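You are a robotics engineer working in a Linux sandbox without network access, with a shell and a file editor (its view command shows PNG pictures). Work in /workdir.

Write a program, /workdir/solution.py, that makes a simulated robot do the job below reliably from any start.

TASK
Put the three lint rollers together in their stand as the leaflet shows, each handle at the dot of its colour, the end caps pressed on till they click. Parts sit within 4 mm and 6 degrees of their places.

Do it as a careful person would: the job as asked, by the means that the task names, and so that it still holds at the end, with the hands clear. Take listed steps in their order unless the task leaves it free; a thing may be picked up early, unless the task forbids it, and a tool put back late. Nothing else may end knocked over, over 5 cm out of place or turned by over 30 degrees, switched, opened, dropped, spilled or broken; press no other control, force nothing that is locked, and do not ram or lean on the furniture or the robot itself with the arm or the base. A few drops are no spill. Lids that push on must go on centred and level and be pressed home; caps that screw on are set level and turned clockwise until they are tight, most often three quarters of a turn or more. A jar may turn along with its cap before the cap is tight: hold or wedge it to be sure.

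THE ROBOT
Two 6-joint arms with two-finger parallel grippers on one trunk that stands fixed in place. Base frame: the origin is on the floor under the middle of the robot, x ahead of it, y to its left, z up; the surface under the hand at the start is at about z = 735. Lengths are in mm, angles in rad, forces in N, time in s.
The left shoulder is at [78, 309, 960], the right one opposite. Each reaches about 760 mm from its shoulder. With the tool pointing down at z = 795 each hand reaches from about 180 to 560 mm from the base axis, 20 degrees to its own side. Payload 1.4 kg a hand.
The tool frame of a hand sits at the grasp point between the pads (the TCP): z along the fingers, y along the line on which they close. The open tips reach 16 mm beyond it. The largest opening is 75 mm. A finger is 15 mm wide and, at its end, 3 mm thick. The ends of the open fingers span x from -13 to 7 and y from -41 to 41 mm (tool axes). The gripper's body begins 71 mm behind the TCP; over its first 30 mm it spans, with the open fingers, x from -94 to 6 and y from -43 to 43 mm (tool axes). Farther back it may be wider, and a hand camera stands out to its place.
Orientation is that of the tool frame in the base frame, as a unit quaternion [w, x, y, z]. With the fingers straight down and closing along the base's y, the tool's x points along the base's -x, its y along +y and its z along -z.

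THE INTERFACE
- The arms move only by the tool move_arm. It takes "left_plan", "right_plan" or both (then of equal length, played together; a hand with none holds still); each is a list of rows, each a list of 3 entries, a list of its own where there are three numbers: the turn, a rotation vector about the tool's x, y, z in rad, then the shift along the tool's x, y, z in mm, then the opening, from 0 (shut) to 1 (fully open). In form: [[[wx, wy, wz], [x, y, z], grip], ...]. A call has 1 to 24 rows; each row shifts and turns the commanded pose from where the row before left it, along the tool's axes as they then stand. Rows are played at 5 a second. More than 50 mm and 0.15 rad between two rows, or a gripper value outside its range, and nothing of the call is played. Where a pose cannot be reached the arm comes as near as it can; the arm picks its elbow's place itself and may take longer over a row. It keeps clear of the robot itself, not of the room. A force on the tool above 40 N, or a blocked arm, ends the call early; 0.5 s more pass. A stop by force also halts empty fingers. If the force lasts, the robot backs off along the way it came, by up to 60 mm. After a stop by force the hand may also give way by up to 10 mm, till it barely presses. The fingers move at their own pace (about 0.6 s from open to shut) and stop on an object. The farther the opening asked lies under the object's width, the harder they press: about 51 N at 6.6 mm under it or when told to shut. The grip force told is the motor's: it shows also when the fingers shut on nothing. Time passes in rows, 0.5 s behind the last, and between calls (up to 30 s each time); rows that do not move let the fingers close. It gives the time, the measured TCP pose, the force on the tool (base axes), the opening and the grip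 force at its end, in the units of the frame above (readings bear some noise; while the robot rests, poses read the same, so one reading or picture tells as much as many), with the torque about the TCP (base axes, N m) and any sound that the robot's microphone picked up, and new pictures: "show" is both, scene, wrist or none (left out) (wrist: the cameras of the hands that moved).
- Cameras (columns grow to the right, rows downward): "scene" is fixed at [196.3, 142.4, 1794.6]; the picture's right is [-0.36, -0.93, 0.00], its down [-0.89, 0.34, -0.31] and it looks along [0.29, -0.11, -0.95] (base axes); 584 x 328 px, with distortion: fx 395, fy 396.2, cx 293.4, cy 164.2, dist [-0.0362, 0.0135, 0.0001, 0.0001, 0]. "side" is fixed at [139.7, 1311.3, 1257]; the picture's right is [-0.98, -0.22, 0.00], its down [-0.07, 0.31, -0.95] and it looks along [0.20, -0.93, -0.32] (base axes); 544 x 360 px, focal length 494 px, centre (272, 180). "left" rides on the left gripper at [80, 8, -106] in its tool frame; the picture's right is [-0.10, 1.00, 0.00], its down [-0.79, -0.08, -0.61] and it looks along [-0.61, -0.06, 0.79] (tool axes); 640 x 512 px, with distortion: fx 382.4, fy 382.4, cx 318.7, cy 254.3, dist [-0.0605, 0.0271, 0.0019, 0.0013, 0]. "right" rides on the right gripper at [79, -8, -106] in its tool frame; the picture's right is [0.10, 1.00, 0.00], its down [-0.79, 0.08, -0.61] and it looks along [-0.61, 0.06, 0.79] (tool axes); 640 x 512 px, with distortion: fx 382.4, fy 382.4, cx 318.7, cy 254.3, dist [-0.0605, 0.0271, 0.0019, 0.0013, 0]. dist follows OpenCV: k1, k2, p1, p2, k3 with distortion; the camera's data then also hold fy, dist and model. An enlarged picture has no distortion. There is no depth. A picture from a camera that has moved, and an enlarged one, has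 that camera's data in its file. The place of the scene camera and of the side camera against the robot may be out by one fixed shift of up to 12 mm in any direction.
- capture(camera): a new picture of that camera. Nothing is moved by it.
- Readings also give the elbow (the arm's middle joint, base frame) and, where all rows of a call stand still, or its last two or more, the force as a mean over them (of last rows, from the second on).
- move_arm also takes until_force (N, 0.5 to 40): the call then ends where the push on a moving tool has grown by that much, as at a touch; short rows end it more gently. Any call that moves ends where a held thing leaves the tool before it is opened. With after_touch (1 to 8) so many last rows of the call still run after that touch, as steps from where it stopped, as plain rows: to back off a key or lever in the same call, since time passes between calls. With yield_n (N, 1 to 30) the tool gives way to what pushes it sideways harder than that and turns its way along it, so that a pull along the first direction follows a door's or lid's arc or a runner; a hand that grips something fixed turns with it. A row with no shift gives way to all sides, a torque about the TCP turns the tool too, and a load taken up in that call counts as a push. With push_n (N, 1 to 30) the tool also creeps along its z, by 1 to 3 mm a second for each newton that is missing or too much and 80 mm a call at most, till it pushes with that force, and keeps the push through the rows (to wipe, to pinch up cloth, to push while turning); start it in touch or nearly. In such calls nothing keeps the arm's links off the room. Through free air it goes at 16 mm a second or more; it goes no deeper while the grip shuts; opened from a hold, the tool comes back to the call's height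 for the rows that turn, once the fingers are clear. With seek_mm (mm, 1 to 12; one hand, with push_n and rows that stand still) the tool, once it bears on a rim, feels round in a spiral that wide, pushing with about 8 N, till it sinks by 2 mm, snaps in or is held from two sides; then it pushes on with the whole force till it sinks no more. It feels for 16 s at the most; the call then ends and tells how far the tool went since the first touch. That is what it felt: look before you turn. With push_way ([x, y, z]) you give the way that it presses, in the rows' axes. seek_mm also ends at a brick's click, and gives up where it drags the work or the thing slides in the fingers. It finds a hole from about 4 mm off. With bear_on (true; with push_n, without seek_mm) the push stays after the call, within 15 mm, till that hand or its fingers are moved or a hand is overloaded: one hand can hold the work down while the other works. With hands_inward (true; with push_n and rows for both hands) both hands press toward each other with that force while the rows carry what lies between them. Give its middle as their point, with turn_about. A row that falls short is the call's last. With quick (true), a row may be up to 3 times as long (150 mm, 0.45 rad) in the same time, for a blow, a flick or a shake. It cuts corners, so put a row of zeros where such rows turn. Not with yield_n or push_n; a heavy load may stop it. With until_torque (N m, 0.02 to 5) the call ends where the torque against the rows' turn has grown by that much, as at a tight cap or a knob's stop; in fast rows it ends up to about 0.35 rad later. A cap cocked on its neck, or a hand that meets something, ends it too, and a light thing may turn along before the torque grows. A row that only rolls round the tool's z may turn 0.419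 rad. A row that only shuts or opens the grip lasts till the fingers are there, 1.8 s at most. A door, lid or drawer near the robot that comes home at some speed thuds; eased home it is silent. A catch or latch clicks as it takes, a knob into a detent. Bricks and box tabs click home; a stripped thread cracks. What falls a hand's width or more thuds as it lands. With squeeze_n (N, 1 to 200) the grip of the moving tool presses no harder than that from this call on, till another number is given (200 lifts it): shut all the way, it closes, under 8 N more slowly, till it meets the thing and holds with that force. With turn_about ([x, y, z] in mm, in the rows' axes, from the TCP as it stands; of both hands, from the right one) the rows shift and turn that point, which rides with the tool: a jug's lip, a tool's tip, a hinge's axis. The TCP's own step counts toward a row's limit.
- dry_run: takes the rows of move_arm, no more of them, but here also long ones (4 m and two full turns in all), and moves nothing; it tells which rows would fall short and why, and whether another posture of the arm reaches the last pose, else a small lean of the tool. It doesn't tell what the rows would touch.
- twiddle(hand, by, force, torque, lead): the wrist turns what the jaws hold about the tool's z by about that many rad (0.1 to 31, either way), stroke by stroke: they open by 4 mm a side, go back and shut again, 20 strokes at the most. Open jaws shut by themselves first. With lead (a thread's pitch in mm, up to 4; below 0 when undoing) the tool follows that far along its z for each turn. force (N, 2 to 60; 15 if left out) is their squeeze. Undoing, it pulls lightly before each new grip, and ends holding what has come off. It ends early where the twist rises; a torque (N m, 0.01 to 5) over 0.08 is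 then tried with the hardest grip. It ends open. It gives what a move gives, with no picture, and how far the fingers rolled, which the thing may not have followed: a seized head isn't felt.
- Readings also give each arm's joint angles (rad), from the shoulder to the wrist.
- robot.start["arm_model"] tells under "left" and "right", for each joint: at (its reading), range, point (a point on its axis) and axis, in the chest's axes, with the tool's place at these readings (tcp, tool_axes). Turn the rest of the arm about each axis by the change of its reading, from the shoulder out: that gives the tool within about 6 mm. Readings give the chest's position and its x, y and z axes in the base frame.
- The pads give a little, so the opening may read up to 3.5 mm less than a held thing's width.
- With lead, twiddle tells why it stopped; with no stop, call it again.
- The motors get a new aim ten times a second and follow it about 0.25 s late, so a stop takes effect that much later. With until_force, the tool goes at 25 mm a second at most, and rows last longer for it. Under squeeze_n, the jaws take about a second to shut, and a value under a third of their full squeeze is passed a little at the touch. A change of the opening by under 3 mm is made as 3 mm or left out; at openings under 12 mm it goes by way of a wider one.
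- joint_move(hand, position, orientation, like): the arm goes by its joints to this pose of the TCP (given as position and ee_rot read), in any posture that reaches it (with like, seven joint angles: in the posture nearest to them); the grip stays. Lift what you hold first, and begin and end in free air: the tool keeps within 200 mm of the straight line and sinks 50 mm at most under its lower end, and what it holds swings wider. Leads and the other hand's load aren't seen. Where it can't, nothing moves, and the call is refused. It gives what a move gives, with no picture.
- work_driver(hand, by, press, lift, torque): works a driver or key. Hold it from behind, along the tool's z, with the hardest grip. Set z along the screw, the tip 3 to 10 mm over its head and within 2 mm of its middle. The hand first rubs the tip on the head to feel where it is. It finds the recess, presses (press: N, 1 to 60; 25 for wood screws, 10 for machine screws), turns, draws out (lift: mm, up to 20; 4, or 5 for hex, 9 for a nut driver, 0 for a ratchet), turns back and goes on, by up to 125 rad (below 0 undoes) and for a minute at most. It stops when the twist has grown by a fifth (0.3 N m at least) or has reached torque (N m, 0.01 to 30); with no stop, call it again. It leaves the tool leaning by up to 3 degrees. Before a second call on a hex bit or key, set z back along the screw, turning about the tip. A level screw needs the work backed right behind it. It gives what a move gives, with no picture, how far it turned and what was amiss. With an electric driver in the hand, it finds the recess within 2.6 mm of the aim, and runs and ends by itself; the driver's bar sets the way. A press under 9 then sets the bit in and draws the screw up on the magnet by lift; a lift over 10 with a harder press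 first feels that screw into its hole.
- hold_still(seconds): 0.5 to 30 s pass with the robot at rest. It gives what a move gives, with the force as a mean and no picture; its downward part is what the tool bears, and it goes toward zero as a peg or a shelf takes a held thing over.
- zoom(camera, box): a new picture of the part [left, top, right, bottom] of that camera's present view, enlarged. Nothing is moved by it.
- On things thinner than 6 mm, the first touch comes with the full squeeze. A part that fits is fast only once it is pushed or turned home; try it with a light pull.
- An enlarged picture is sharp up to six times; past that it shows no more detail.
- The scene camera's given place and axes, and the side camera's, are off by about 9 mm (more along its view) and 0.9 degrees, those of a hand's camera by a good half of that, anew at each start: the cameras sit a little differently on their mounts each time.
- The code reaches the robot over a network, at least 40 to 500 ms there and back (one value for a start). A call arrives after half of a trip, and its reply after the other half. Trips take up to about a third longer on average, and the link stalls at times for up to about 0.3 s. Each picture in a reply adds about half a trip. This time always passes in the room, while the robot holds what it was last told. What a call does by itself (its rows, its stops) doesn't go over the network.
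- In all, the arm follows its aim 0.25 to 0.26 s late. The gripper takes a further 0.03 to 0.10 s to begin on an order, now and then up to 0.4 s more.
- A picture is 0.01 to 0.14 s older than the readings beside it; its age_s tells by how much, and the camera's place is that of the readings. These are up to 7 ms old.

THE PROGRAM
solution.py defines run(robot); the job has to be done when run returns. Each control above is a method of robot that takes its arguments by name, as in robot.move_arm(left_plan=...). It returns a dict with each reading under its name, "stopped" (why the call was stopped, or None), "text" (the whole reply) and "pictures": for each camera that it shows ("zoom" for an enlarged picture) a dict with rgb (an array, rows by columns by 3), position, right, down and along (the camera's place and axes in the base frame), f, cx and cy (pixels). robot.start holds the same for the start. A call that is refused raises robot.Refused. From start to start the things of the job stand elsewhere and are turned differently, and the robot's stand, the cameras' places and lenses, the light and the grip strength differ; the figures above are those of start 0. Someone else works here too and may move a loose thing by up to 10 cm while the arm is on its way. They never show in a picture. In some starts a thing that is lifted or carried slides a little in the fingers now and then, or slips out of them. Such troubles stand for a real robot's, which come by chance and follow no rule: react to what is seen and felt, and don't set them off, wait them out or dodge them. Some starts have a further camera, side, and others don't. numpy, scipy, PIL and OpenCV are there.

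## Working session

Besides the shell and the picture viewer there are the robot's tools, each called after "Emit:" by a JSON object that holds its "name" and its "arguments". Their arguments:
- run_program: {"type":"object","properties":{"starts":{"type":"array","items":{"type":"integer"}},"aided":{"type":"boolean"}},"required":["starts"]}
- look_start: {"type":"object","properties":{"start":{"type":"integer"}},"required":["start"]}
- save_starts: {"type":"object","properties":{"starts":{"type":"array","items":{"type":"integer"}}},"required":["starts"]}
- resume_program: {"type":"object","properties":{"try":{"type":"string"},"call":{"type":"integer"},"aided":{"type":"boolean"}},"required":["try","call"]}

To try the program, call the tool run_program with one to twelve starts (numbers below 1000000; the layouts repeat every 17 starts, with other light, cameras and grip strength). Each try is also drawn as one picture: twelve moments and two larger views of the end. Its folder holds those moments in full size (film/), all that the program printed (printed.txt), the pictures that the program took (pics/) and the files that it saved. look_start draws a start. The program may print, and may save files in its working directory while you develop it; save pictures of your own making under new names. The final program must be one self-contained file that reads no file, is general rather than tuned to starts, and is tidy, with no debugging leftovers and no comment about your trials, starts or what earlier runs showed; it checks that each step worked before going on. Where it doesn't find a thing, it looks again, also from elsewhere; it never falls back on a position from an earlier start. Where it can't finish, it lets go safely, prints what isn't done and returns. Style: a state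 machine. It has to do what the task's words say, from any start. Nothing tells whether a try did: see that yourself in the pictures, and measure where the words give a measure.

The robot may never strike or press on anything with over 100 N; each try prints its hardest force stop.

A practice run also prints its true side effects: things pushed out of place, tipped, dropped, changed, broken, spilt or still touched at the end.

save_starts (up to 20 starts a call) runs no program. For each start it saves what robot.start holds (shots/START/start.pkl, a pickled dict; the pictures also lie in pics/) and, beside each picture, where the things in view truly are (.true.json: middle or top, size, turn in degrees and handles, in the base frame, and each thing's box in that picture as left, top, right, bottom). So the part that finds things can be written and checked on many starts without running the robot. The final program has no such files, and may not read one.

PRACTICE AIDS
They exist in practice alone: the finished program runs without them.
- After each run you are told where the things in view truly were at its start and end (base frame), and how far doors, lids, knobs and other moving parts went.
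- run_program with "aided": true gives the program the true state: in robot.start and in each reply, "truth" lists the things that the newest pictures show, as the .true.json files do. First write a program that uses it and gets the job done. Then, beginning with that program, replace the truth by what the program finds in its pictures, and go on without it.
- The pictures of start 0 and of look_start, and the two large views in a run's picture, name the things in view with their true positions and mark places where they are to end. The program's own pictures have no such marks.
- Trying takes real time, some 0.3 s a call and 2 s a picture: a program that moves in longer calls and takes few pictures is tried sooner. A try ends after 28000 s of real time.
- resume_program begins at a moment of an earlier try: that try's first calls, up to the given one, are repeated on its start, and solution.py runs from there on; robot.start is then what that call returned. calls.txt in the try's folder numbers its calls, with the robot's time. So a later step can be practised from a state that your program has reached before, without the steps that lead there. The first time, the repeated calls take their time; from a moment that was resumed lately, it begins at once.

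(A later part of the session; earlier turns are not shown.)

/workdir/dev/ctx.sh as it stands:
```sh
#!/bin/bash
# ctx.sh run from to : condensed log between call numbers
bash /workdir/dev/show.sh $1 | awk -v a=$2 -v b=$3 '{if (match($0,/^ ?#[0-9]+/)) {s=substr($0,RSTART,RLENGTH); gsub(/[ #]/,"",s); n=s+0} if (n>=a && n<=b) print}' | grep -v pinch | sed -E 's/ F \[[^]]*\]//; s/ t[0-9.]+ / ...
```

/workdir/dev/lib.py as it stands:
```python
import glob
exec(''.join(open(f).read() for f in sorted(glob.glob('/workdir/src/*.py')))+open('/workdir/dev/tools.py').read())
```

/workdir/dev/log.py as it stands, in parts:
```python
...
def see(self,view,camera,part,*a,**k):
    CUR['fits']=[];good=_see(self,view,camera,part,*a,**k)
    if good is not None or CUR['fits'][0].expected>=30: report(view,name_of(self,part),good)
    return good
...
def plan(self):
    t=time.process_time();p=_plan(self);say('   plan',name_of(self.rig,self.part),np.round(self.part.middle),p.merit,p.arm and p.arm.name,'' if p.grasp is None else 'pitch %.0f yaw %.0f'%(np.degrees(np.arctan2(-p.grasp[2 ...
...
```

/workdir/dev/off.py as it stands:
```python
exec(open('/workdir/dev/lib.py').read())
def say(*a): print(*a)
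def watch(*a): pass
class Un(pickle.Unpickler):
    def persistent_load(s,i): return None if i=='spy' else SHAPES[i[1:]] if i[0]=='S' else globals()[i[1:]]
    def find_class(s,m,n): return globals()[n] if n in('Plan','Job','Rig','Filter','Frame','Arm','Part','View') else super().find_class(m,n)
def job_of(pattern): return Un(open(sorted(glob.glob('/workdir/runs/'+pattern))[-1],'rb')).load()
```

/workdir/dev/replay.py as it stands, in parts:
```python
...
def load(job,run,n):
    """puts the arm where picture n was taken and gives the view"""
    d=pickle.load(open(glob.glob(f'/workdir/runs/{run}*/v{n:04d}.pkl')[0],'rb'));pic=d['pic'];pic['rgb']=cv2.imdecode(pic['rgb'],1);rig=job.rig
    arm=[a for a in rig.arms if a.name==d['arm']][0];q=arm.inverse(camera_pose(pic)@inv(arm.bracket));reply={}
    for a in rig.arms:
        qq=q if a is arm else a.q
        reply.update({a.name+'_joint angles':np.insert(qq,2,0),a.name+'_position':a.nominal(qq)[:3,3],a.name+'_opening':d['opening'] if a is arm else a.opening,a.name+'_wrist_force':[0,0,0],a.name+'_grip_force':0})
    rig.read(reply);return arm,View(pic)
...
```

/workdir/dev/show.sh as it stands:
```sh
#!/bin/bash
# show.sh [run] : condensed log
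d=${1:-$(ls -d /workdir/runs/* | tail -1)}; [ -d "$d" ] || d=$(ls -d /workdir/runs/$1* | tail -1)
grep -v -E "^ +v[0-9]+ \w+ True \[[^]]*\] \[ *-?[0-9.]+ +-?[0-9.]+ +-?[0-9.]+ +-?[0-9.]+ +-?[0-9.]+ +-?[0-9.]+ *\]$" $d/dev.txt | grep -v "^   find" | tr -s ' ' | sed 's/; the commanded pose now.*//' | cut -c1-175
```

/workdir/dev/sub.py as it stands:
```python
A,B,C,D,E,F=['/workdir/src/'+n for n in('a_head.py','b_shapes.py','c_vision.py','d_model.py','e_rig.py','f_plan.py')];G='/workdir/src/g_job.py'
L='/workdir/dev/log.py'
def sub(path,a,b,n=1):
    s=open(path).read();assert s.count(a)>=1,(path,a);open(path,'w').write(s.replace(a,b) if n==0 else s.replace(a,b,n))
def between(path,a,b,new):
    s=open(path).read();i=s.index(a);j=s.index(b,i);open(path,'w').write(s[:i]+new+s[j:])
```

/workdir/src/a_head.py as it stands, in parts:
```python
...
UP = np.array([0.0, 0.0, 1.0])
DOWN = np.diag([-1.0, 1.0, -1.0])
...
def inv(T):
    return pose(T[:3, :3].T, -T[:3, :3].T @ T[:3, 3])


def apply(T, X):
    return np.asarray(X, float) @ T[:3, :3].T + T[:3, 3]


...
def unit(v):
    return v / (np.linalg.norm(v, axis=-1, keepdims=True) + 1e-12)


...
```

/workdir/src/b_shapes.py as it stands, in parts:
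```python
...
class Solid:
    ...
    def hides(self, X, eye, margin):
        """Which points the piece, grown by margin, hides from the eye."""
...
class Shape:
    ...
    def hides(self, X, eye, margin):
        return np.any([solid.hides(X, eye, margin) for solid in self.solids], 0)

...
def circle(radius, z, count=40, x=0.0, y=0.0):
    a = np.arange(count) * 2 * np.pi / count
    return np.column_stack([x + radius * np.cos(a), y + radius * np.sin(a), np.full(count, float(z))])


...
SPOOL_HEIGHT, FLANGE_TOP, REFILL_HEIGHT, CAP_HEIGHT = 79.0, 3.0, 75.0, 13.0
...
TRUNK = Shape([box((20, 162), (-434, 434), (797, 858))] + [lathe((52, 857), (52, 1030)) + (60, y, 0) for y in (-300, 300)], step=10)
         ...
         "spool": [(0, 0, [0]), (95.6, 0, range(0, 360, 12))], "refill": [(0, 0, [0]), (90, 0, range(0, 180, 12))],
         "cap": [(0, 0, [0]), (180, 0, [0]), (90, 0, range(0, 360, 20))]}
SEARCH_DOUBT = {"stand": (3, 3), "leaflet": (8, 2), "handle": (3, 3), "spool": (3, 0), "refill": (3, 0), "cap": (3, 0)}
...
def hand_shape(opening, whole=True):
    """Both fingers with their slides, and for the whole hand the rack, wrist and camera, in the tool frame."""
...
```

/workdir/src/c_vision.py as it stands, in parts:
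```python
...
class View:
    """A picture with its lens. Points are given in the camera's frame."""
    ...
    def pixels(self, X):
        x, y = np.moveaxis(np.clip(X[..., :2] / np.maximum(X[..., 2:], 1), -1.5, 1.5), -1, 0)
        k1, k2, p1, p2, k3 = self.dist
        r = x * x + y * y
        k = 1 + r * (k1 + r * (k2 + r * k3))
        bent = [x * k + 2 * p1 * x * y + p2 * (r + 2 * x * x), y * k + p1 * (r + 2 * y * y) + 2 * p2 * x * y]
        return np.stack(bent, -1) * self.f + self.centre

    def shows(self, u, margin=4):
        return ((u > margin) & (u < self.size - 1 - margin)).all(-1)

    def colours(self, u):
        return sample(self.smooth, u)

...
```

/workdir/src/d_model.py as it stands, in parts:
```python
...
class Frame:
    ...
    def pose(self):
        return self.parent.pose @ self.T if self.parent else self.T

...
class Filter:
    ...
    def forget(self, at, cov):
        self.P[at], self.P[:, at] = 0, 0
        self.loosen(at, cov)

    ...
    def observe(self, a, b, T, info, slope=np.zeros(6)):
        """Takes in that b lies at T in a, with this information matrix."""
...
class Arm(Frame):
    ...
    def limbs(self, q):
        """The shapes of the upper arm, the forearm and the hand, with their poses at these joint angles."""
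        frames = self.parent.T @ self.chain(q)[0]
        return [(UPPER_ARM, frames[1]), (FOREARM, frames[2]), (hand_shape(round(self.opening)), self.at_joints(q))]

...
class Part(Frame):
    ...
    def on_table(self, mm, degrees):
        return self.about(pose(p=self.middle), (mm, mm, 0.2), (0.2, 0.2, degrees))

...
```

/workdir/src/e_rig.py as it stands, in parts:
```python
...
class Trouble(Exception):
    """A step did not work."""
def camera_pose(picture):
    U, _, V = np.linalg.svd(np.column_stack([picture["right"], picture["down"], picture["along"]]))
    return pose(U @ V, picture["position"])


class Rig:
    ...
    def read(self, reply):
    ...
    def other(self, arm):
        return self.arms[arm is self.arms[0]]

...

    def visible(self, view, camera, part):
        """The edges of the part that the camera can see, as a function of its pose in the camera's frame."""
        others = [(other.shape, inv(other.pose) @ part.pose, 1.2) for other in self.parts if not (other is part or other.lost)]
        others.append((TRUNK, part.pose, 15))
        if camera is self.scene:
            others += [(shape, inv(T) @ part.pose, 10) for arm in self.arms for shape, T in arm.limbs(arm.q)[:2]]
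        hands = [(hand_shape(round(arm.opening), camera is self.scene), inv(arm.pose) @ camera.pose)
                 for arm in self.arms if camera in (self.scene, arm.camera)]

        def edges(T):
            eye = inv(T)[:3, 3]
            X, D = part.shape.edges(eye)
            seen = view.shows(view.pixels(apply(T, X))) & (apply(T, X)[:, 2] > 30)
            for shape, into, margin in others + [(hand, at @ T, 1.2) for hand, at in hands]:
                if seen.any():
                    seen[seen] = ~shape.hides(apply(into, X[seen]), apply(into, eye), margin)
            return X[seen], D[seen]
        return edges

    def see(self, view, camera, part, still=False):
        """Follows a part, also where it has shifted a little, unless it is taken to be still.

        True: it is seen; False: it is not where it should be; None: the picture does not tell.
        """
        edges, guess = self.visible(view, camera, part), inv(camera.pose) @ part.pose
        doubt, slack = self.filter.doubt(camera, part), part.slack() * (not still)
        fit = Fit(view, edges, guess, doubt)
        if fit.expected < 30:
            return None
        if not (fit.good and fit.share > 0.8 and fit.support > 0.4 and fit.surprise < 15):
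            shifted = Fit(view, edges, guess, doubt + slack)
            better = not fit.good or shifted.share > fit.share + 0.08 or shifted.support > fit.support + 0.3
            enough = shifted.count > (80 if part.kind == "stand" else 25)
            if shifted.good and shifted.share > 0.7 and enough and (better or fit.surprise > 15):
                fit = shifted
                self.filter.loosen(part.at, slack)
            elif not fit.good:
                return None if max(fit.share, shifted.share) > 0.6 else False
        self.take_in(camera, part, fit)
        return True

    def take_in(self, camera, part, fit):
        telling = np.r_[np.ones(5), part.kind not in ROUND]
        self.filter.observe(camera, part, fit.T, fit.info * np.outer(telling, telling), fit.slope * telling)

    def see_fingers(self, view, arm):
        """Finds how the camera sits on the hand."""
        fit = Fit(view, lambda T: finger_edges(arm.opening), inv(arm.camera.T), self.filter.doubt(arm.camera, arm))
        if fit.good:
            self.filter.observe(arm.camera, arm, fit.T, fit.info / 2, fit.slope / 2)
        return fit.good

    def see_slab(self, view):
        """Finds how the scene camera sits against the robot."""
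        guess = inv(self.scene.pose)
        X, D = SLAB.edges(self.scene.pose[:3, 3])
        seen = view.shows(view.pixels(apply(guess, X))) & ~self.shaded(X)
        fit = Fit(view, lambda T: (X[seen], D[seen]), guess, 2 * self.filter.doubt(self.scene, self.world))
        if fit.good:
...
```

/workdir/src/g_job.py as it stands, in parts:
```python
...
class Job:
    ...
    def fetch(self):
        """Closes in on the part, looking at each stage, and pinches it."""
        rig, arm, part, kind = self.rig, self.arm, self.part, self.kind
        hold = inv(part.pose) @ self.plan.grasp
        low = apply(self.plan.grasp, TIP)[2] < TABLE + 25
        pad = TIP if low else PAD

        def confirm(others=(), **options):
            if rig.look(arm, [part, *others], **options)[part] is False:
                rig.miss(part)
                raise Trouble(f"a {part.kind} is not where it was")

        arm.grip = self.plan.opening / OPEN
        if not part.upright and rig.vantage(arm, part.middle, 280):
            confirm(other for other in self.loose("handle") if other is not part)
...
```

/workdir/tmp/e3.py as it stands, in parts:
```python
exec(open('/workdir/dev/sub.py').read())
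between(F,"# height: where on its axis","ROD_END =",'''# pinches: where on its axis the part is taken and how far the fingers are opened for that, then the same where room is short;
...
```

View /workdir/tmp/a.png

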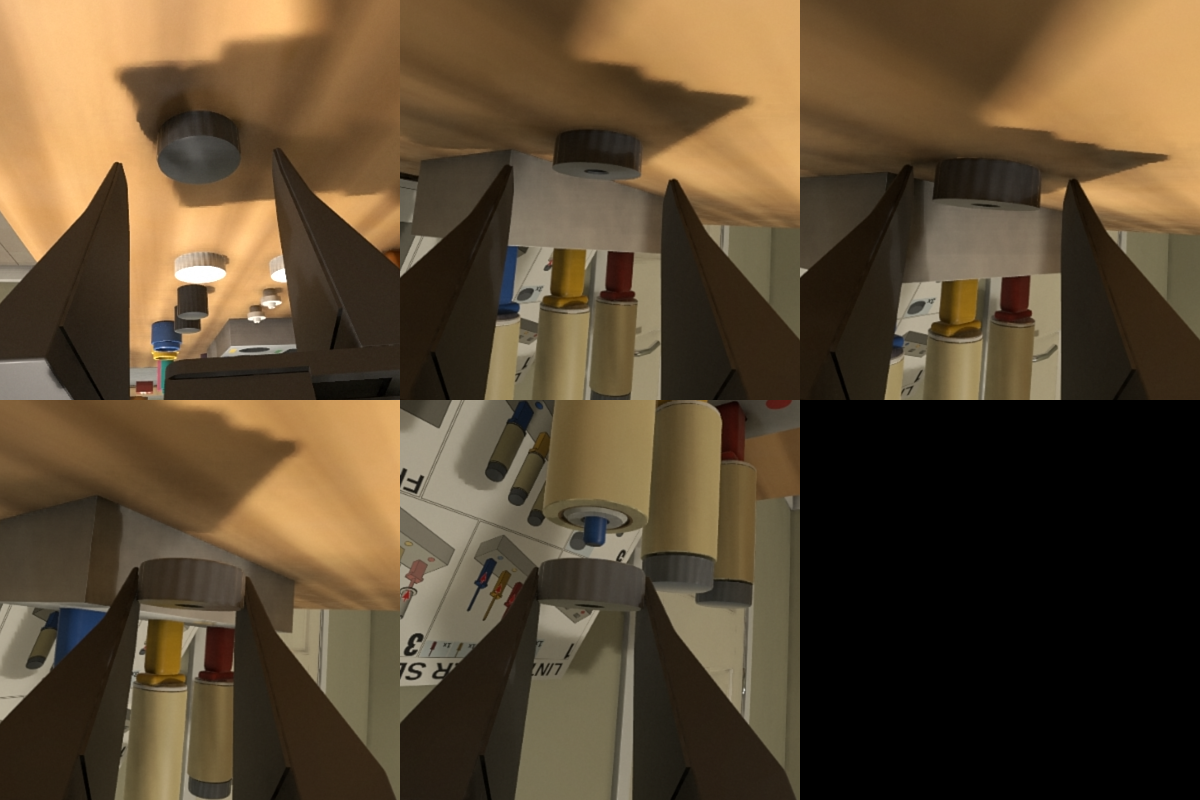

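```bash
cd /workdir; cat > tmp/t22.py <<'EOF'
exec(open('/workdir/dev/off.py').read())
def feat(view,T):
    eye=inv(T)[:3,3];z=CAP_HEIGHT if eye[2]>6 else 0
    elev=np.degrees(np.arcsin(abs(unit(eye-(0,0,z))[2])))
    disc=np.vstack([circle(r,z,12) for r in (1.2,2.4,3.6)]);ring=circle(9,z,24)
    u=view.pixels(apply(T,np.vstack([disc,ring])))
    if not view.shows(u).all(): return None
    b=view.colours(u).sum(1);return elev,np.percentile(b[:36],25)/np.percentile(b[36:],25),np.median(b[36:])/3
rows=[]
for d in sorted(glob.glob('/workdir/runs/04[67]_*')):
    for f in sorted(glob.glob(d+'/over*.png')):
        n=int(f[-8:-4]);m=pickle.load(open(f[:-3]+'pkl','rb'))
        js=[j for j in sorted(glob.glob(d+'/job*_choose.pkl')) if int(j.split('/')[-1][3:7])>=n]
        if not js: continue
        rig=Un(open(js[0],'rb')).load().rig;view=View({'rgb':np.ascontiguousarray(cv2.imread(f)[...,::-1]),'f':m['f'],'cx':m['cx'],'cy':m['cy']})
        for k,p in enumerate(rig.parts[11:]):
            if not p.lost and p.parent is rig.world and abs(p.pose[2,2])>.9:
                r=feat(view,inv(rig.scene.pose)@p.pose)
                if r: rows.append((d[-11:],'over',n,k,*r))
    for f in sorted(glob.glob(d+'/v*.pkl')):
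        v=pickle.load(open(f,'rb'));ms=[m for m in v['marks'] if m[0].startswith('cap') and m[3]]
        if not ms: continue
        view=View({**v['pic'],'rgb':np.ascontiguousarray(cv2.imdecode(v['pic']['rgb'],1))})
        for name,T,X,good in ms:
            if (camera_pose(v['pic'])@T)[2,3]>755: continue
            r=feat(view,T)
            if r: rows.append((d[-11:],'hand',int(f[-8:-4]),int(name[3]),*r))
pickle.dump(rows,open('/workdir/tmp/holes.pkl','wb'))
fl=lambda r:r[0].endswith('start54') and r[2]>590 and r[3]==1
for r in rows:
    if fl(r): print('FLIP',r[1:4],np.round(r[4:],2))
o=[r for r in rows if not fl(r)];print(len(o))
for r in sorted(o,key=lambda r:r[5])[:25]: print(r[:4],np.round(r[4:],2))
EOF
python3 tmp/t22.py
```

```text
FLIP ('over', 605, 1) [ 75.12   0.27 147.44]
FLIP ('hand', 646, 1) [16.46  0.5  89.43]
FLIP ('hand', 648, 1) [10.42  0.53 71.69]
FLIP ('hand', 655, 1) [ 4.75  0.45 65.13]
FLIP ('hand', 657, 1) [ 4.54  0.52 68.15]
FLIP ('hand', 660, 1) [ 4.37  0.52 71.91]
FLIP ('hand', 853, 1) [22.6   0.17 79.55]
FLIP ('hand', 860, 1) [ 33.62   0.12 169.12]
FLIP ('hand', 862, 1) [27.67  0.16 69.43]
FLIP ('hand', 867, 1) [23.32  0.12 46.55]
FLIP ('hand', 1060, 1) [36.46  0.07 89.11]
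519
('46_start102', 'hand', 489, 2) [25.7   0.85 52.39]
('047_start58', 'hand', 499, 0) [22.5   0.87 62.45]
('046_start99', 'hand', 630, 1) [33.78  0.9  40.2 ]
('047_start58', 'hand', 489, 0) [27.16  0.9  62.4 ]
('46_start102', 'hand', 485, 2) [29.38  0.91 54.  ]
('047_start58', 'hand', 541, 2) [21.94  0.94 50.31]
('047_start46', 'hand', 460, 2) [30.16  0.95 37.8 ]
('046_start50', 'hand', 539, 0) [32.74  0.95 38.42]
('046_start51', 'hand', 541, 2) [29.45  0.95 66.73]
('046_start49', 'hand', 493, 1) [33.26  0.95 42.35]
('047_start46', 'hand', 554, 1) [35.28  0.96 42.2 ]
('046_start99', 'hand', 628, 1) [33.89  0.96 43.07]
('047_start53', 'hand', 692, 2) [29.61  0.96 44.56]
('046_start51', 'hand', 544, 2) [24.55  0.96 54.48]
('047_start33', 'hand', 687, 2) [32.37  0.97 46.61]
('046_start46', 'hand', 494, 0) [27.01  0.97 46.59]
('047_start56', 'hand', 462, 1) [23.95  0.97 44.16]
('46_start102', 'hand', 457, 0) [17.28  0.97 58.12]
('047_start62', 'hand', 477, 1) [33.95  0.97 50.48]
('46_start102', 'hand', 548, 1) [32.21  0.98 59.67]
('047_start62', 'hand', 546, 2) [24.72  0.98 53.05]
('046_start48', 'hand', 543, 2) [32.37  0.98 41.29]
('046_start51', 'hand', 546, 2) [24.51  0.98 53.35]
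('046_start33', 'hand', 28, 0) [52.9   0.98 87.94]
('046_start48', 'hand', 478, 0) [36.45  0.98 57.85]
```

```bash
cd /workdir; cat > tmp/e4.py <<'EOF'
exec(open('/workdir/dev/sub.py').read())
between(E,"    def visible(self, view, camera, part):","    def see(self, view",'''    def unhidden(self, view, camera, part):
        """A function that tells which points of the part the camera sees, if the part has the pose T in its frame."""
        others = [(other.shape, inv(other.pose) @ part.pose, 1.2) for other in self.parts if not (other is part or other.lost)]
        others.append((TRUNK, part.pose, 15))
        if camera is self.scene:
            others += [(shape, inv(T) @ part.pose, 10) for arm in self.arms for shape, T in arm.limbs(arm.q)[:2]]
        hands = [(hand_shape(round(arm.opening), camera is self.scene), inv(arm.pose) @ camera.pose)
                 for arm in self.arms if camera in (self.scene, arm.camera)]

        def sees(T, X):
            seen = view.shows(view.pixels(apply(T, X))) & (apply(T, X)[:, 2] > 30)
            for shape, into, margin in others + [(hand, at @ T, 1.2) for hand, at in hands]:
                if seen.any():
                    seen[seen] = ~shape.hides(apply(into, X[seen]), apply(into, inv(T)[:3, 3]), margin)
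            return seen
        return sees

    def visible(self, view, camera, part):
        """The edges of the part that the camera can see, as a function of its pose in the camera's frame."""
        sees = self.unhidden(view, camera, part)

        def edges(T):
            X, D = part.shape.edges(inv(T)[:3, 3])
            seen = sees(T, X)
            return X[seen], D[seen]
        return edges

''')
sub(E,'''        self.filter.observe(camera, part, fit.T, fit.info * np.outer(telling, telling), fit.slope * telling)
''','''        self.filter.observe(camera, part, fit.T, fit.info * np.outer(telling, telling), fit.slope * telling)
        if part.kind == "cap" and part.parent is self.world and self.wrong_face(fit.view, camera, part, fit.T):
            part.T = part.T @ pose(DOWN, CAP_HEIGHT * UP)
            self.filter.forget(part.at, part.on_table(10, 5))

    def wrong_face(self, view, camera, cap, T):
        """Whether a cap shows its dark hole where it should show its plain top, or the other way round."""
        eye = inv(T)[:3, 3]
        face = CAP_HEIGHT * (eye[2] > 0)
        rings = np.vstack([circle(radius, face, 12) for radius in (1.2, 2.4, 3.6, 8.5, 9.5)])
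        if abs(unit(eye - face * UP)[2]) < 0.25 or not self.unhidden(view, camera, cap)(T, rings).all():
            return False
        light = view.colours(view.pixels(apply(T, rings))).sum(1)
        return (np.percentile(light[:36], 25) < 0.68 * np.percentile(light[36:], 25)) == (face > 0)
''')
sub(B,'''"cap": [(0, 0, [0]), (180, 0, [0]), (90, 0, range(0, 360, 20))]}''','''"cap": [(0, 0, [0]), (90, 0, range(0, 180, 15))]}''')
sub(G,'''                raise Trouble(f"a {part.kind} is not where it was")
''','''                raise Trouble(f"a {part.kind} is not where it was")
            if (part.pose @ hold)[:3, 1] @ self.plan.grasp[:3, 1] < 0 or (part.pose @ hold)[2, 2] > 0:
                raise Trouble(f"a {part.kind} lies the other way round")
''')
EOF
python3 tmp/e4.py; for s in 59 56 53 33; do echo $s; grep -E -A1 "TROUBLE" runs/047_start$s/dev.txt | cut -c1-100; done
```

```text
59
!!!! TROUBLE the cap does not go on
#641 t984.6 RECOVER cap0 l [481. 133. 929.] p49 o 34.50 g 39.20 F [-0.6 -0.1  2. ] | in hand [-0.7 -
--
!!!! TROUBLE the left arm was stopped on its way: stopped in row 11 (left hand): the held thing left
#644 t991.1 RECOVER cap0 l [ 416.  453. 1012.] p37 o 0.00 g 22.50 F [2.3 0.7 0.5] | in hand [-0.7 -0
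--
!!!! TROUBLE no free way for the left arm
#663 t1009.3 RECOVER cap1 l [ 172.  581. 1017.] p21 o 0.00 g 22.60 F [1.  2.4 1. ] 
--
!!!! TROUBLE no free way for the left arm
#682 t1035.3 RECOVER cap1 l [ 173.  580. 1007.] p19 o 56.40 g 0.10 F [-0.6 -1.1 -0.8] 
56
!!!! TROUBLE no free way for the left arm
#69 t98.0 RECOVER handle1 l [294. 380. 786.] p20 o 6.80 g 56.30 F [-0.2  0.   0. ] | in hand [-1.5 -
53
!!!! TROUBLE a handle is not where it was
#255 t394.7 RECOVER handle0 l [568. 413. 820.] p16 o 27.90 g 0.00 F [-4.1 -1.3  0.6] 
--
!!!! TROUBLE the spool does not go on
#490 t763.4 RECOVER spool1 l [566. 117. 968.] p39 o 22.10 g 18.10 F [-2.3  0.1  0.8] | in hand [-2.8
33
!!!! TROUBLE a handle did not turn between the fingers
#146 t212.6 RECOVER handle1 l [423. 403. 810.] p21 o 23.80 g 0.00 F [ 2.2  0.5 -1. ] 
--
!!!! TROUBLE a handle did not turn between the fingers
#298 t415.2 RECOVER handle1 l [423. 408. 810.] p14 o 23.80 g 0.00 F [1.6 1.  0.5] 
```

```bash
cd /workdir; cat > tmp/e5.py <<'EOF'
exec(open('/workdir/dev/sub.py').read())
sub(G,'''            if (part.pose @ hold)[:3, 1] @ self.plan.grasp[:3, 1] < 0 or (part.pose @ hold)[2, 2] > 0:
''','''            if part.pose[:3, 2] @ axis < 0:
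''')
sub(G,"        hold = inv(part.pose) @ self.plan.grasp\n        low","        hold, axis = inv(part.pose) @ self.plan.grasp, part.pose[:3, 2]\n        low")
EOF
python3 tmp/e5.py; bash dev/ctx.sh 047_start59 520 720 160 | grep -v "^ v" | cut -c1-140
```

```text
#524 LIFT cap2 l [382. -80. 754.] p22 o 34.80 g 39.70 | in hand [-0.9 0. 11.7] a23 tilt 0.1
#526 BRING cap2 l [380. -79. 782.] p22 o 34.80 g 39.20 | in hand [-0.9 0. 11.4] a23 tilt 0.6
#529 INSERT cap2 l [488. 203. 962.] p22 o 34.80 g 39.80 | in hand [-0.9 0. 11.3] a23 tilt 0.5 off [-2.7 -0.8] h200.9
 settle True 3 [-1.9 1.7 6.7] -> [ 0.3 -0.5 7.4]
#536 watch l [491. 203. 938.] p23 o 34.80 g 40.00 | in hand [-0.8 0. 11.2] a23 tilt 0.3 off [ 0.3 -0.5] h176.4
#537 watch l [490. 204. 924.] p21 o 34.80 g 40.00 | in hand [-0.8 0. 11.2] a23 tilt 2.2 off [-1.5 -0.1] h162.5
#537 PRESS cap2 l [490. 204. 924.] p21 o 34.80 g 40.00 | in hand [-0.8 0. 11.2] a23 tilt 2.2 off [-1.5 -0.1] h162.5
 push 10 []
#538 watch l [492. 203. 924.] p21 o 34.80 g 40.60 | in hand [-0.8 0. 11.2] a23 tilt 1.8 off [ 0.6 -0.9] h162.3
 push 15 []
#539 watch l [493. 203. 923.] p21 o 34.80 g 40.00 | in hand [-0.8 0. 11.2] a23 tilt 1.6 off [ 2.4 -0.9] h162.1
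 push 19 []
#540 watch l [494. 203. 923.] p22 o 34.80 g 39.70 | in hand [-0.8 0. 11.2] a23 tilt 1.5 off [ 3.1 -1.2] h162.1
 #541 move_arm None | heard: snap
 push 23 ['snap']
#541 watch l [495. 202. 922.] p22 o 34.80 g 39.00 | in hand [-0.8 0. 11.2] a23 tilt 1.5 off [ 4. -1.4] h160.9
#541 SEAT cap2 l [495. 202. 922.] p22 o 34.80 g 39.00 | in hand [-0.8 0. 11.2] a23 tilt 1.5 off [ 4. -1.4] h160.9
#541 watch l [495. 202. 922.] p22 o 34.80 g 39.00 | in hand [-0.8 0. 11.2] a23 tilt 1.5 off [ 4. -1.4] h160.9
#543 CHECK cap2 l [475. 207. 977.] p22 o 51.60 g 0.10 
 sits -0.21
#546 CHOOSE cap2 l [406. 152. 993.] p21 o 51.60 g 0.10 
 plan cap0 [ 421. -199. 742.] 36.22 left pitch 46 yaw -84 cpu 0.95
#546 FETCH cap0 l [406. 152. 993.] p21 o 51.60 g 0.10 
 cap moved [-0.12 0.17 -0.7 0.2 0.01 0.21]
 cap moved [-0.15 0.08 -0.59 0.19 0.01 0.22]
 cap moved [-0.24 0.05 -0.58 0.21 0.01 0.2 ]
 settle True 9 [-1.5 -0.5 3.2] -> [ 0.5 -0.6 0.5]
#569 LIFT cap0 l [ 422. -191. 752.] p47 o 34.50 g 40.40 | in hand [ 0.7 0. 11.6] a47 tilt 0.2
#571 BRING cap0 l [ 421. -191. 781.] p47 o 34.50 g 40.00 | in hand [ 0.4 -0. 11.2] a47 tilt 0.4
#574 INSERT cap0 l [480. 131. 959.] p46 o 34.50 g 40.70 | in hand [-0.6 -0.5 14.2] a49 tilt 2.8 off [ 1.3 -3.5] h198.3
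 settle True 3 [-1.1 1.5 4. ] -> [ 0.3 -0.3 5.3]
#581 watch l [478. 135. 935.] p49 o 34.50 g 40.20 | in hand [-0.7 -0.4 14.4] a49 tilt 0.0 off [ 0.4 -0.3] h174.2
#582 watch l [480. 133. 928.] p49 o 34.50 g 40.10 | in hand [-0.7 -0.4 14.4] a49 tilt 0.3 off [ 2.6 -1.3] h167.7
#583 watch l [480. 133. 929.] p49 o 34.50 g 40.10 | in hand [-0.6 -0.4 14.2] a49 tilt 0.1 off [ 2.6 -1.6] h168.4
 settle True 2 [-1.2 0.8 5.2] -> [ 0.6 -0.6 7.2]
#589 watch l [476. 135. 937.] p49 o 34.50 g 40.10 | in hand [-0.6 -0.4 14.3] a49 tilt 0.1 off [ 0.6 -0.6] h176.2
#590 watch l [478. 134. 929.] p49 o 34.50 g 39.80 | in hand [-0.6 -0.4 14.3] a49 tilt 0.4 off [ 2.4 -1.5] h168.2
#591 watch l [478. 135. 929.] p49 o 34.50 g 39.80 | in hand [-0.6 -0.4 14.2] a49 tilt 0.3 off [ 2.4 -0.8] h168.6
 settle True 3 [-2.8 -1.7 5.2] -> [ 1.2 -0.4 6.9]
#598 watch l [474. 136. 936.] p50 o 34.50 g 40.10 | in hand [-0.6 -0.4 14.2] a49 tilt 0.7 off [-0.6 0.1] h175.9
#599 watch l [476. 135. 928.] p49 o 34.50 g 40.50 | in hand [-0.6 -0.4 14.2] a49 tilt 0.5 off [ 1.4 -0.7] h168.2
#600 watch l [477. 136. 929.] p49 o 34.50 g 40.50 | in hand [-0.6 -0.4 14.2] a49 tilt 0.5 off [1.3 0.1] h168.7
 settle True 2 [-1.8 2.8 5.2] -> [ 0.3 -0.2 7.6]
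#606 watch l [477. 135. 937.] p49 o 34.50 g 39.80 | in hand [-0.6 -0.4 14.2] a49 tilt 0.3 off [ 2. -0.6] h176.6
#607 watch l [479. 135. 929.] p49 o 34.50 g 39.80 | in hand [-0.6 -0.4 14.2] a49 tilt 0.2 off [ 4.2 -1.3] h168.4
#608 watch l [479. 134. 929.] p49 o 34.50 g 39.80 | in hand [-0.6 -0.4 14.2] a49 tilt 0.2 off [ 4. -1.7] h168.6
 settle True 3 [-2.2 -0.6 7. ] -> [ 0.9 -0.1 9.3]
#615 watch l [476. 137. 938.] p49 o 34.50 g 39.80 | in hand [-0.6 -0.4 14.2] a49 tilt 0.7 off [1.3 1.3] h178.3
#616 watch l [478. 136. 929.] p49 o 34.50 g 39.60 | in hand [-0.6 -0.4 14.2] a49 tilt 0.5 off [2.8 0.8] h168.5
#617 watch l [478. 137. 929.] p49 o 34.50 g 39.60 | in hand [-0.6 -0.4 14.2] a49 tilt 0.5 off [2.8 1.7] h168.9
 settle True 3 [-1.1 1.9 5.8] -> [ 0.8 -0.4 7.4]
#624 watch l [475. 134. 937.] p49 o 34.50 g 39.30 | in hand [-0.6 -0.4 14.3] a49 tilt 0.3 off [ 0.5 -1.8] h176.4
#625 watch l [477. 133. 928.] p49 o 34.50 g 39.70 | in hand [-0.6 -0.4 14.3] a49 tilt 0.4 off [ 2. -2.2] h168.2
#626 watch l [477. 132. 929.] p49 o 34.50 g 39.70 | in hand [-0.6 -0.4 14.2] a49 tilt 0.3 off [ 1.4 -3.1] h168.7
 settle True 2 [-1.6 0.5 5. ] -> [ 0.8 -0.7 6.7]
#632 watch l [472. 136. 936.] p49 o 34.50 g 40.00 | in hand [-0.6 -0.4 14.3] a49 tilt 0.2 off [-2.6 0.2] h175.7
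#633 watch l [474. 134. 928.] p48 o 34.50 g 39.20 | in hand [-0.6 -0.4 14.3] a49 tilt 0.5 off [-0.9 -1.1] h167.9
#634 watch l [474. 135. 929.] p48 o 34.50 g 39.20 | in hand [-0.6 -0.4 14.2] a49 tilt 0.4 off [-0.8 -0.6] h168.6
 settle True 1 [-2.4 0.9 5.4] -> [ 0.2 -0.3 8. ]
#639 watch l [478. 134. 937.] p49 o 34.50 g 39.60 | in hand [-0.7 -0.4 14.3] a49 tilt 0.5 off [ 3.6 -1.1] h177.0
#640 watch l [481. 133. 929.] p49 o 34.50 g 39.20 | in hand [-0.7 -0.4 14.3] a49 tilt 0.0 off [ 6. -2.3] h168.4
#641 watch l [481. 133. 929.] p49 o 34.50 g 39.20 | in hand [-0.7 -0.4 14.3] a49 tilt 0.1 off [ 6. -2.1] h168.6
!!!! TROUBLE the cap does not go on
#641 RECOVER cap0 l [481. 133. 929.] p49 o 34.50 g 39.20 | in hand [-0.7 -0.4 14.3] a49 tilt 0.1 off [ 4.3 -1.8] h168.1
#642 SURVEY cap0 l [482. 133. 956.] p49 o 34.50 g 39.80 | in hand [-0.7 -0.4 14.3] a49 tilt 0.5 off [ 5.6 -1.7] h195.6
 #644 move_arm stopped in row 11 (left hand): the held thing left the tool; the commanded pose is now the measured one | heard: thud stopped
!!!! TROUBLE the left arm was stopped on its way: stopped in row 11 (left hand): the held thing left the tool; the commanded pose is now the
#644 RECOVER cap0 l [ 416. 453. 1012.] p37 o 0.00 g 22.50 | in hand [-0.7 -0.4 14.3] a49 tilt 12.2
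#645 SURVEY cap0 l [ 390. 442. 1052.] p37 o 0.00 g 22.60 
#662 CHOOSE cap0 l [ 172. 582. 1018.] p22 o 0.00 g 22.70 
 plan cap1 [ 296. -244. 742.] 19.42 left pitch 46 yaw -117 cpu 2.74
#662 FETCH cap1 l [ 172. 582. 1018.] p22 o 0.00 g 22.70 
!!!! TROUBLE no free way for the left arm
#663 RECOVER cap1 l [ 172. 581. 1017.] p21 o 0.00 g 22.60 
#664 SURVEY cap1 l [ 162. 565. 1064.] p22 o 56.40 g 0.00 
#681 CHOOSE cap1 l [ 173. 580. 1008.] p19 o 56.40 g 0.10 
 plan cap1 [ 296. -244. 742.] 15.58 left pitch 46 yaw -117 cpu 2.72
#681 FETCH cap1 l [ 173. 580. 1008.] p19 o 56.40 g 0.10 
!!!! TROUBLE no free way for the left arm
#682 RECOVER cap1 l [ 173. 580. 1007.] p19 o 56.40 g 0.10 
#683 SURVEY cap1 l [ 164. 566. 1055.] p19 o 56.40 g 0.00 
#700 CHOOSE cap1 l [ 173. 580. 1009.] p19 o 56.40 g 0.10 
 plan cap0 [449. 407. 742.] 37.18 left pitch 22 yaw -15 cpu 1.07
#700 FETCH cap0 l [ 173. 580. 1009.] p19 o 56.40 g 0.10 
 settle True 3 [-0.7 -1.1 3. ] -> [-0. -0.4 -0. ]
#711 LIFT cap0 l [445. 408. 754.] p22 o 34.80 g 39.20 | in hand [ 0.4 -0. 11.2] a22 tilt 0.1
#713 BRING cap0 l [445. 409. 789.] p22 o 34.80 g 38.60 | in hand [ 0.3 0. 11.3] a23 tilt 0.7
#716 INSERT cap0 l [483. 134. 963.] p23 o 34.80 g 38.70 | in hand [ 0.1 0. 11.4] a23 tilt 0.4 off [-0.1 2.3] h200.7
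 settle True 1 [-1.7 -1.1 8.7] -> [0.6 0.1 9.1]
```

```bash
cd /workdir; R=runs/047_start59; ls $R/v05[6-9]* $R/v06[0-4]* | grep jpg | sed 's/.*\///' | tr '\n' ' '; sed -n '/^#571 /,/^#598 /p' $R/dev.txt | grep "^     v" | cut -c1-150; python3 - <<'EOF'
import pickle,cv2,numpy as np
R='/workdir/runs/047_start59/'
ims=[]
for n in ('0571','0578','0583','0608'):
    d=pickle.load(open(R+f'v{n}.pkl','rb'))
    a=cv2.imdecode(d['pic']['rgb'],1)[...,::-1][130:330,180:420];b=cv2.imread(R+f'v{n}.jpg')[130:330,180:420]
    ims.append(cv2.resize(np.vstack([a,b])[::-1,::-1],None,fx=1.7,fy=1.7,interpolation=cv2.INTER_CUBIC))
cv2.imwrite('/workdir/tmp/a.png',np.hstack(ims))
EOF
```

```text
v0568.jpg v0571.jpg v0574.jpg v0576.jpg v0578.jpg v0583.jpg v0585.jpg v0587.jpg v0591.jpg v0593.jpg v0595.jpg v0600.jpg v0602.jpg v0604.jpg v0608.jpg v0610.jpg v0612.jpg v0617.jpg v0619.jpg v0621.jpg v0626.jpg v0628.jpg v0630.jpg v0634.jpg v0636.jpg v0638.jpg v0641.jpg      v574 refill2 True [31 1.00 u1.00 s5] [-1.9 -0.5 -0.2 -0.  -0.   0.4]
     v574 cap2 True [52 0.79 u0.24 s1] [52 0.79 u0.30 s1] [-0.1  0.3 -0.2  0.2 -0.1 -0.2]
     v574 handle1 True [31 1.00 u1.00 s1] [-0.   0.2  0.1 -0.1 -0.1  0.1]
     v574 refill1 True [77 0.93 u0.75 s1] [-0.1 -0.2 -0.1 -0.  -0.   0.7]
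     v574 handle0 True [28 0.93 u0.72 s0] [ 0.  0.  0. -0.  0.  0.]
     v574 refill0 True [101 0.94 u0.85 s2] [ 0.2  0.   0.1  0.2 -0.1  0.1]
     v574 cap0 True [41 0.68 u0.45 s0] [50 0.85 u0.67 s1] [-0.3 -2.7 -1.3  2.3  0.5 -1.6]
     v576 refill2 True [45 1.00 u1.00 s0] [ 0.1 -0.1 -0.1 -0.  -0.  -0.3]
     v576 cap2 True [54 0.82 u0.34 s2] [55 0.85 u0.31 s2] [ 0.   0.2  0.1  0.5 -0.   1.8]
     v576 refill1 True [92 0.97 u0.87 s1] [ 0.1 -0.1  0.1 -0.1  0.1  0.9]
     v576 refill0 True [108 0.92 u0.77 s1] [ 0.   0.1  0.1  0.1 -0.1 -0.1]
     v576 cap0 True [46 0.78 u0.58 s0] [47 0.78 u0.50 s0] [ 0.1 -0.2 -0.  -0.1  0.1  3.5]
     v578 refill2 True [56 1.00 u1.00 s3] [ 0.7  0.1  0.2 -0.1  0.1 -0.9]
     v578 cap2 True [51 0.76 u0.57 s3] [51 0.76 u0.53 s1] [ 0.1 -0.1  0.3  0.1  0.1 -0.4]
     v578 refill1 True [94 0.91 u0.84 s4] [ 0.1 -0.3 -0.1  0.   0.1  0.9]
     v578 refill0 True [100 0.86 u0.73 s1] [ 0.1 -0.1 -0.1  0.  -0.1 -0.3]
     v578 cap0 True [47 0.80 u0.62 s0] [49 0.80 u0.52 s0] [ 0.2  0.6  0.1 -0.2 -0.2 -1.3]
     v583 refill2 True [50 1.00 u1.00 s2] [-0.3 -0.5 -0.6 -0.1 -0.1 -0.1]
     v583 cap2 True [51 0.74 u0.54 s1] [54 0.78 u0.55 s1] [ 0.   0.1  0.  -0.   0.3 -0.6]
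     v583 handle0 True [30 1.00 u1.00 s1] [-0.1  0.  -0.1  0.1  0.  -0. ]
     v583 refill0 True [96 0.83 u0.66 s1] [ 0.1 -0.1  0.   0.  -0.1 -0.5]
     v583 cap0 True [47 0.77 u0.61 s0] [47 0.77 u0.48 s0] [ 0.   0.1  0.  -0.  -0.  -1.9]
     v585 refill2 True [35 0.97 u0.93 s1] [ 0.2  0.  -0.   0.  -0.2  0.4]
     v585 cap2 True [52 0.74 u0.31 s1] [54 0.77 u0.25 s1] [-0.1  0.2 -0.1  0.2 -0.  -0.4]
     v585 refill1 True [87 0.96 u0.77 s5] [-0.5 -1.2 -0.3  0.  -0.   0.4]
     v585 refill0 True [101 0.91 u0.75 s6] [ 0.1  0.4  0.3 -0.  -0.1  0.2]
     v585 cap0 True [50 0.82 u0.70 s0] [-0.  -0.  -0.   0.  -0.  -2.1]
     v587 refill2 True [48 1.00 u1.00 s1] [-0.3  0.1  0.2 -0.1  0.   1.2]
     v587 cap2 True [49 0.71 u0.51 s0] [49 0.71 u0.43 s0] [-0.   0.1  0.   0.1  0.  -0.2]
     v587 refill1 True [89 0.87 u0.71 s1] [-0.1 -0.1  0.1 -0.   0.1  0.2]
     v587 refill0 True [99 0.85 u0.73 s0] [-0.   0.  -0.1  0.  -0.   0.2]
     v587 cap0 True [46 0.78 u0.63 s0] [48 0.83 u0.53 s0] [ 0.2  0.2 -0.   0.  -0.2  0.5]
     v591 refill2 True [52 1.00 u1.00 s1] [ 0.3 -0.1 -0.1 -0.1  0.1 -0.7]
     v591 cap2 True [45 0.65 u0.51 s1] [47 0.68 u0.44 s1] [ 0.1 -0.  -0.  -0.   0.2 -1.3]
     v591 refill0 True [96 0.83 u0.66 s3] [ 0.1 -0.3 -0.1  0.   0.  -0.2]
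     v591 cap0 True [46 0.78 u0.62 s0] [46 0.78 u0.41 s0] [ 0.   0.  -0.  -0.  -0.  -4.1]
     v593 refill2 True [34 1.00 u1.00 s1] [ 0.3  0.2  0.2  0.1 -0.1 -0. ]
     v593 cap2 True [56 0.80 u0.36 s1] [56 0.79 u0.29 s2] [-0.   0.  -0.1  0.1 -0.1 -0.3]
     v593 refill1 True [86 0.96 u0.83 s9] [-0.6 -1.6 -0.4  0.2 -0.   1.6]
     v593 refill0 True [99 0.88 u0.75 s3] [ 0.1  0.2  0.2  0.  -0.  -0.7]
     v593 cap0 True [49 0.80 u0.65 s0] [ 0. -0.  0.  0. -0. -1.]
     v595 refill2 True [48 0.98 u0.94 s7] [-1.   0.   0.2 -0.  -0.1  1.2]
     v595 cap2 True [53 0.77 u0.49 s0] [53 0.77 u0.42 s0] [-0.   0.   0.   0.1 -0.1 -0.2]
     v595 refill1 True [89 0.86 u0.66 s1] [-0.1 -0.2  0.  -0.2  0.1 -1.1]
     v595 handle0 True [30 1.00 u1.00 s0] [-0.1  0.   0.  -0.  -0.  -0. ]
     v595 refill0 True [96 0.82 u0.59 s0] [ 0.   0.   0.1  0.   0.  -0.5]
     v595 cap0 True [47 0.78 u0.61 s0] [47 0.80 u0.48 s0] [ 0.2  0.1  0.  -0.1 -0.2 -1.5]
```

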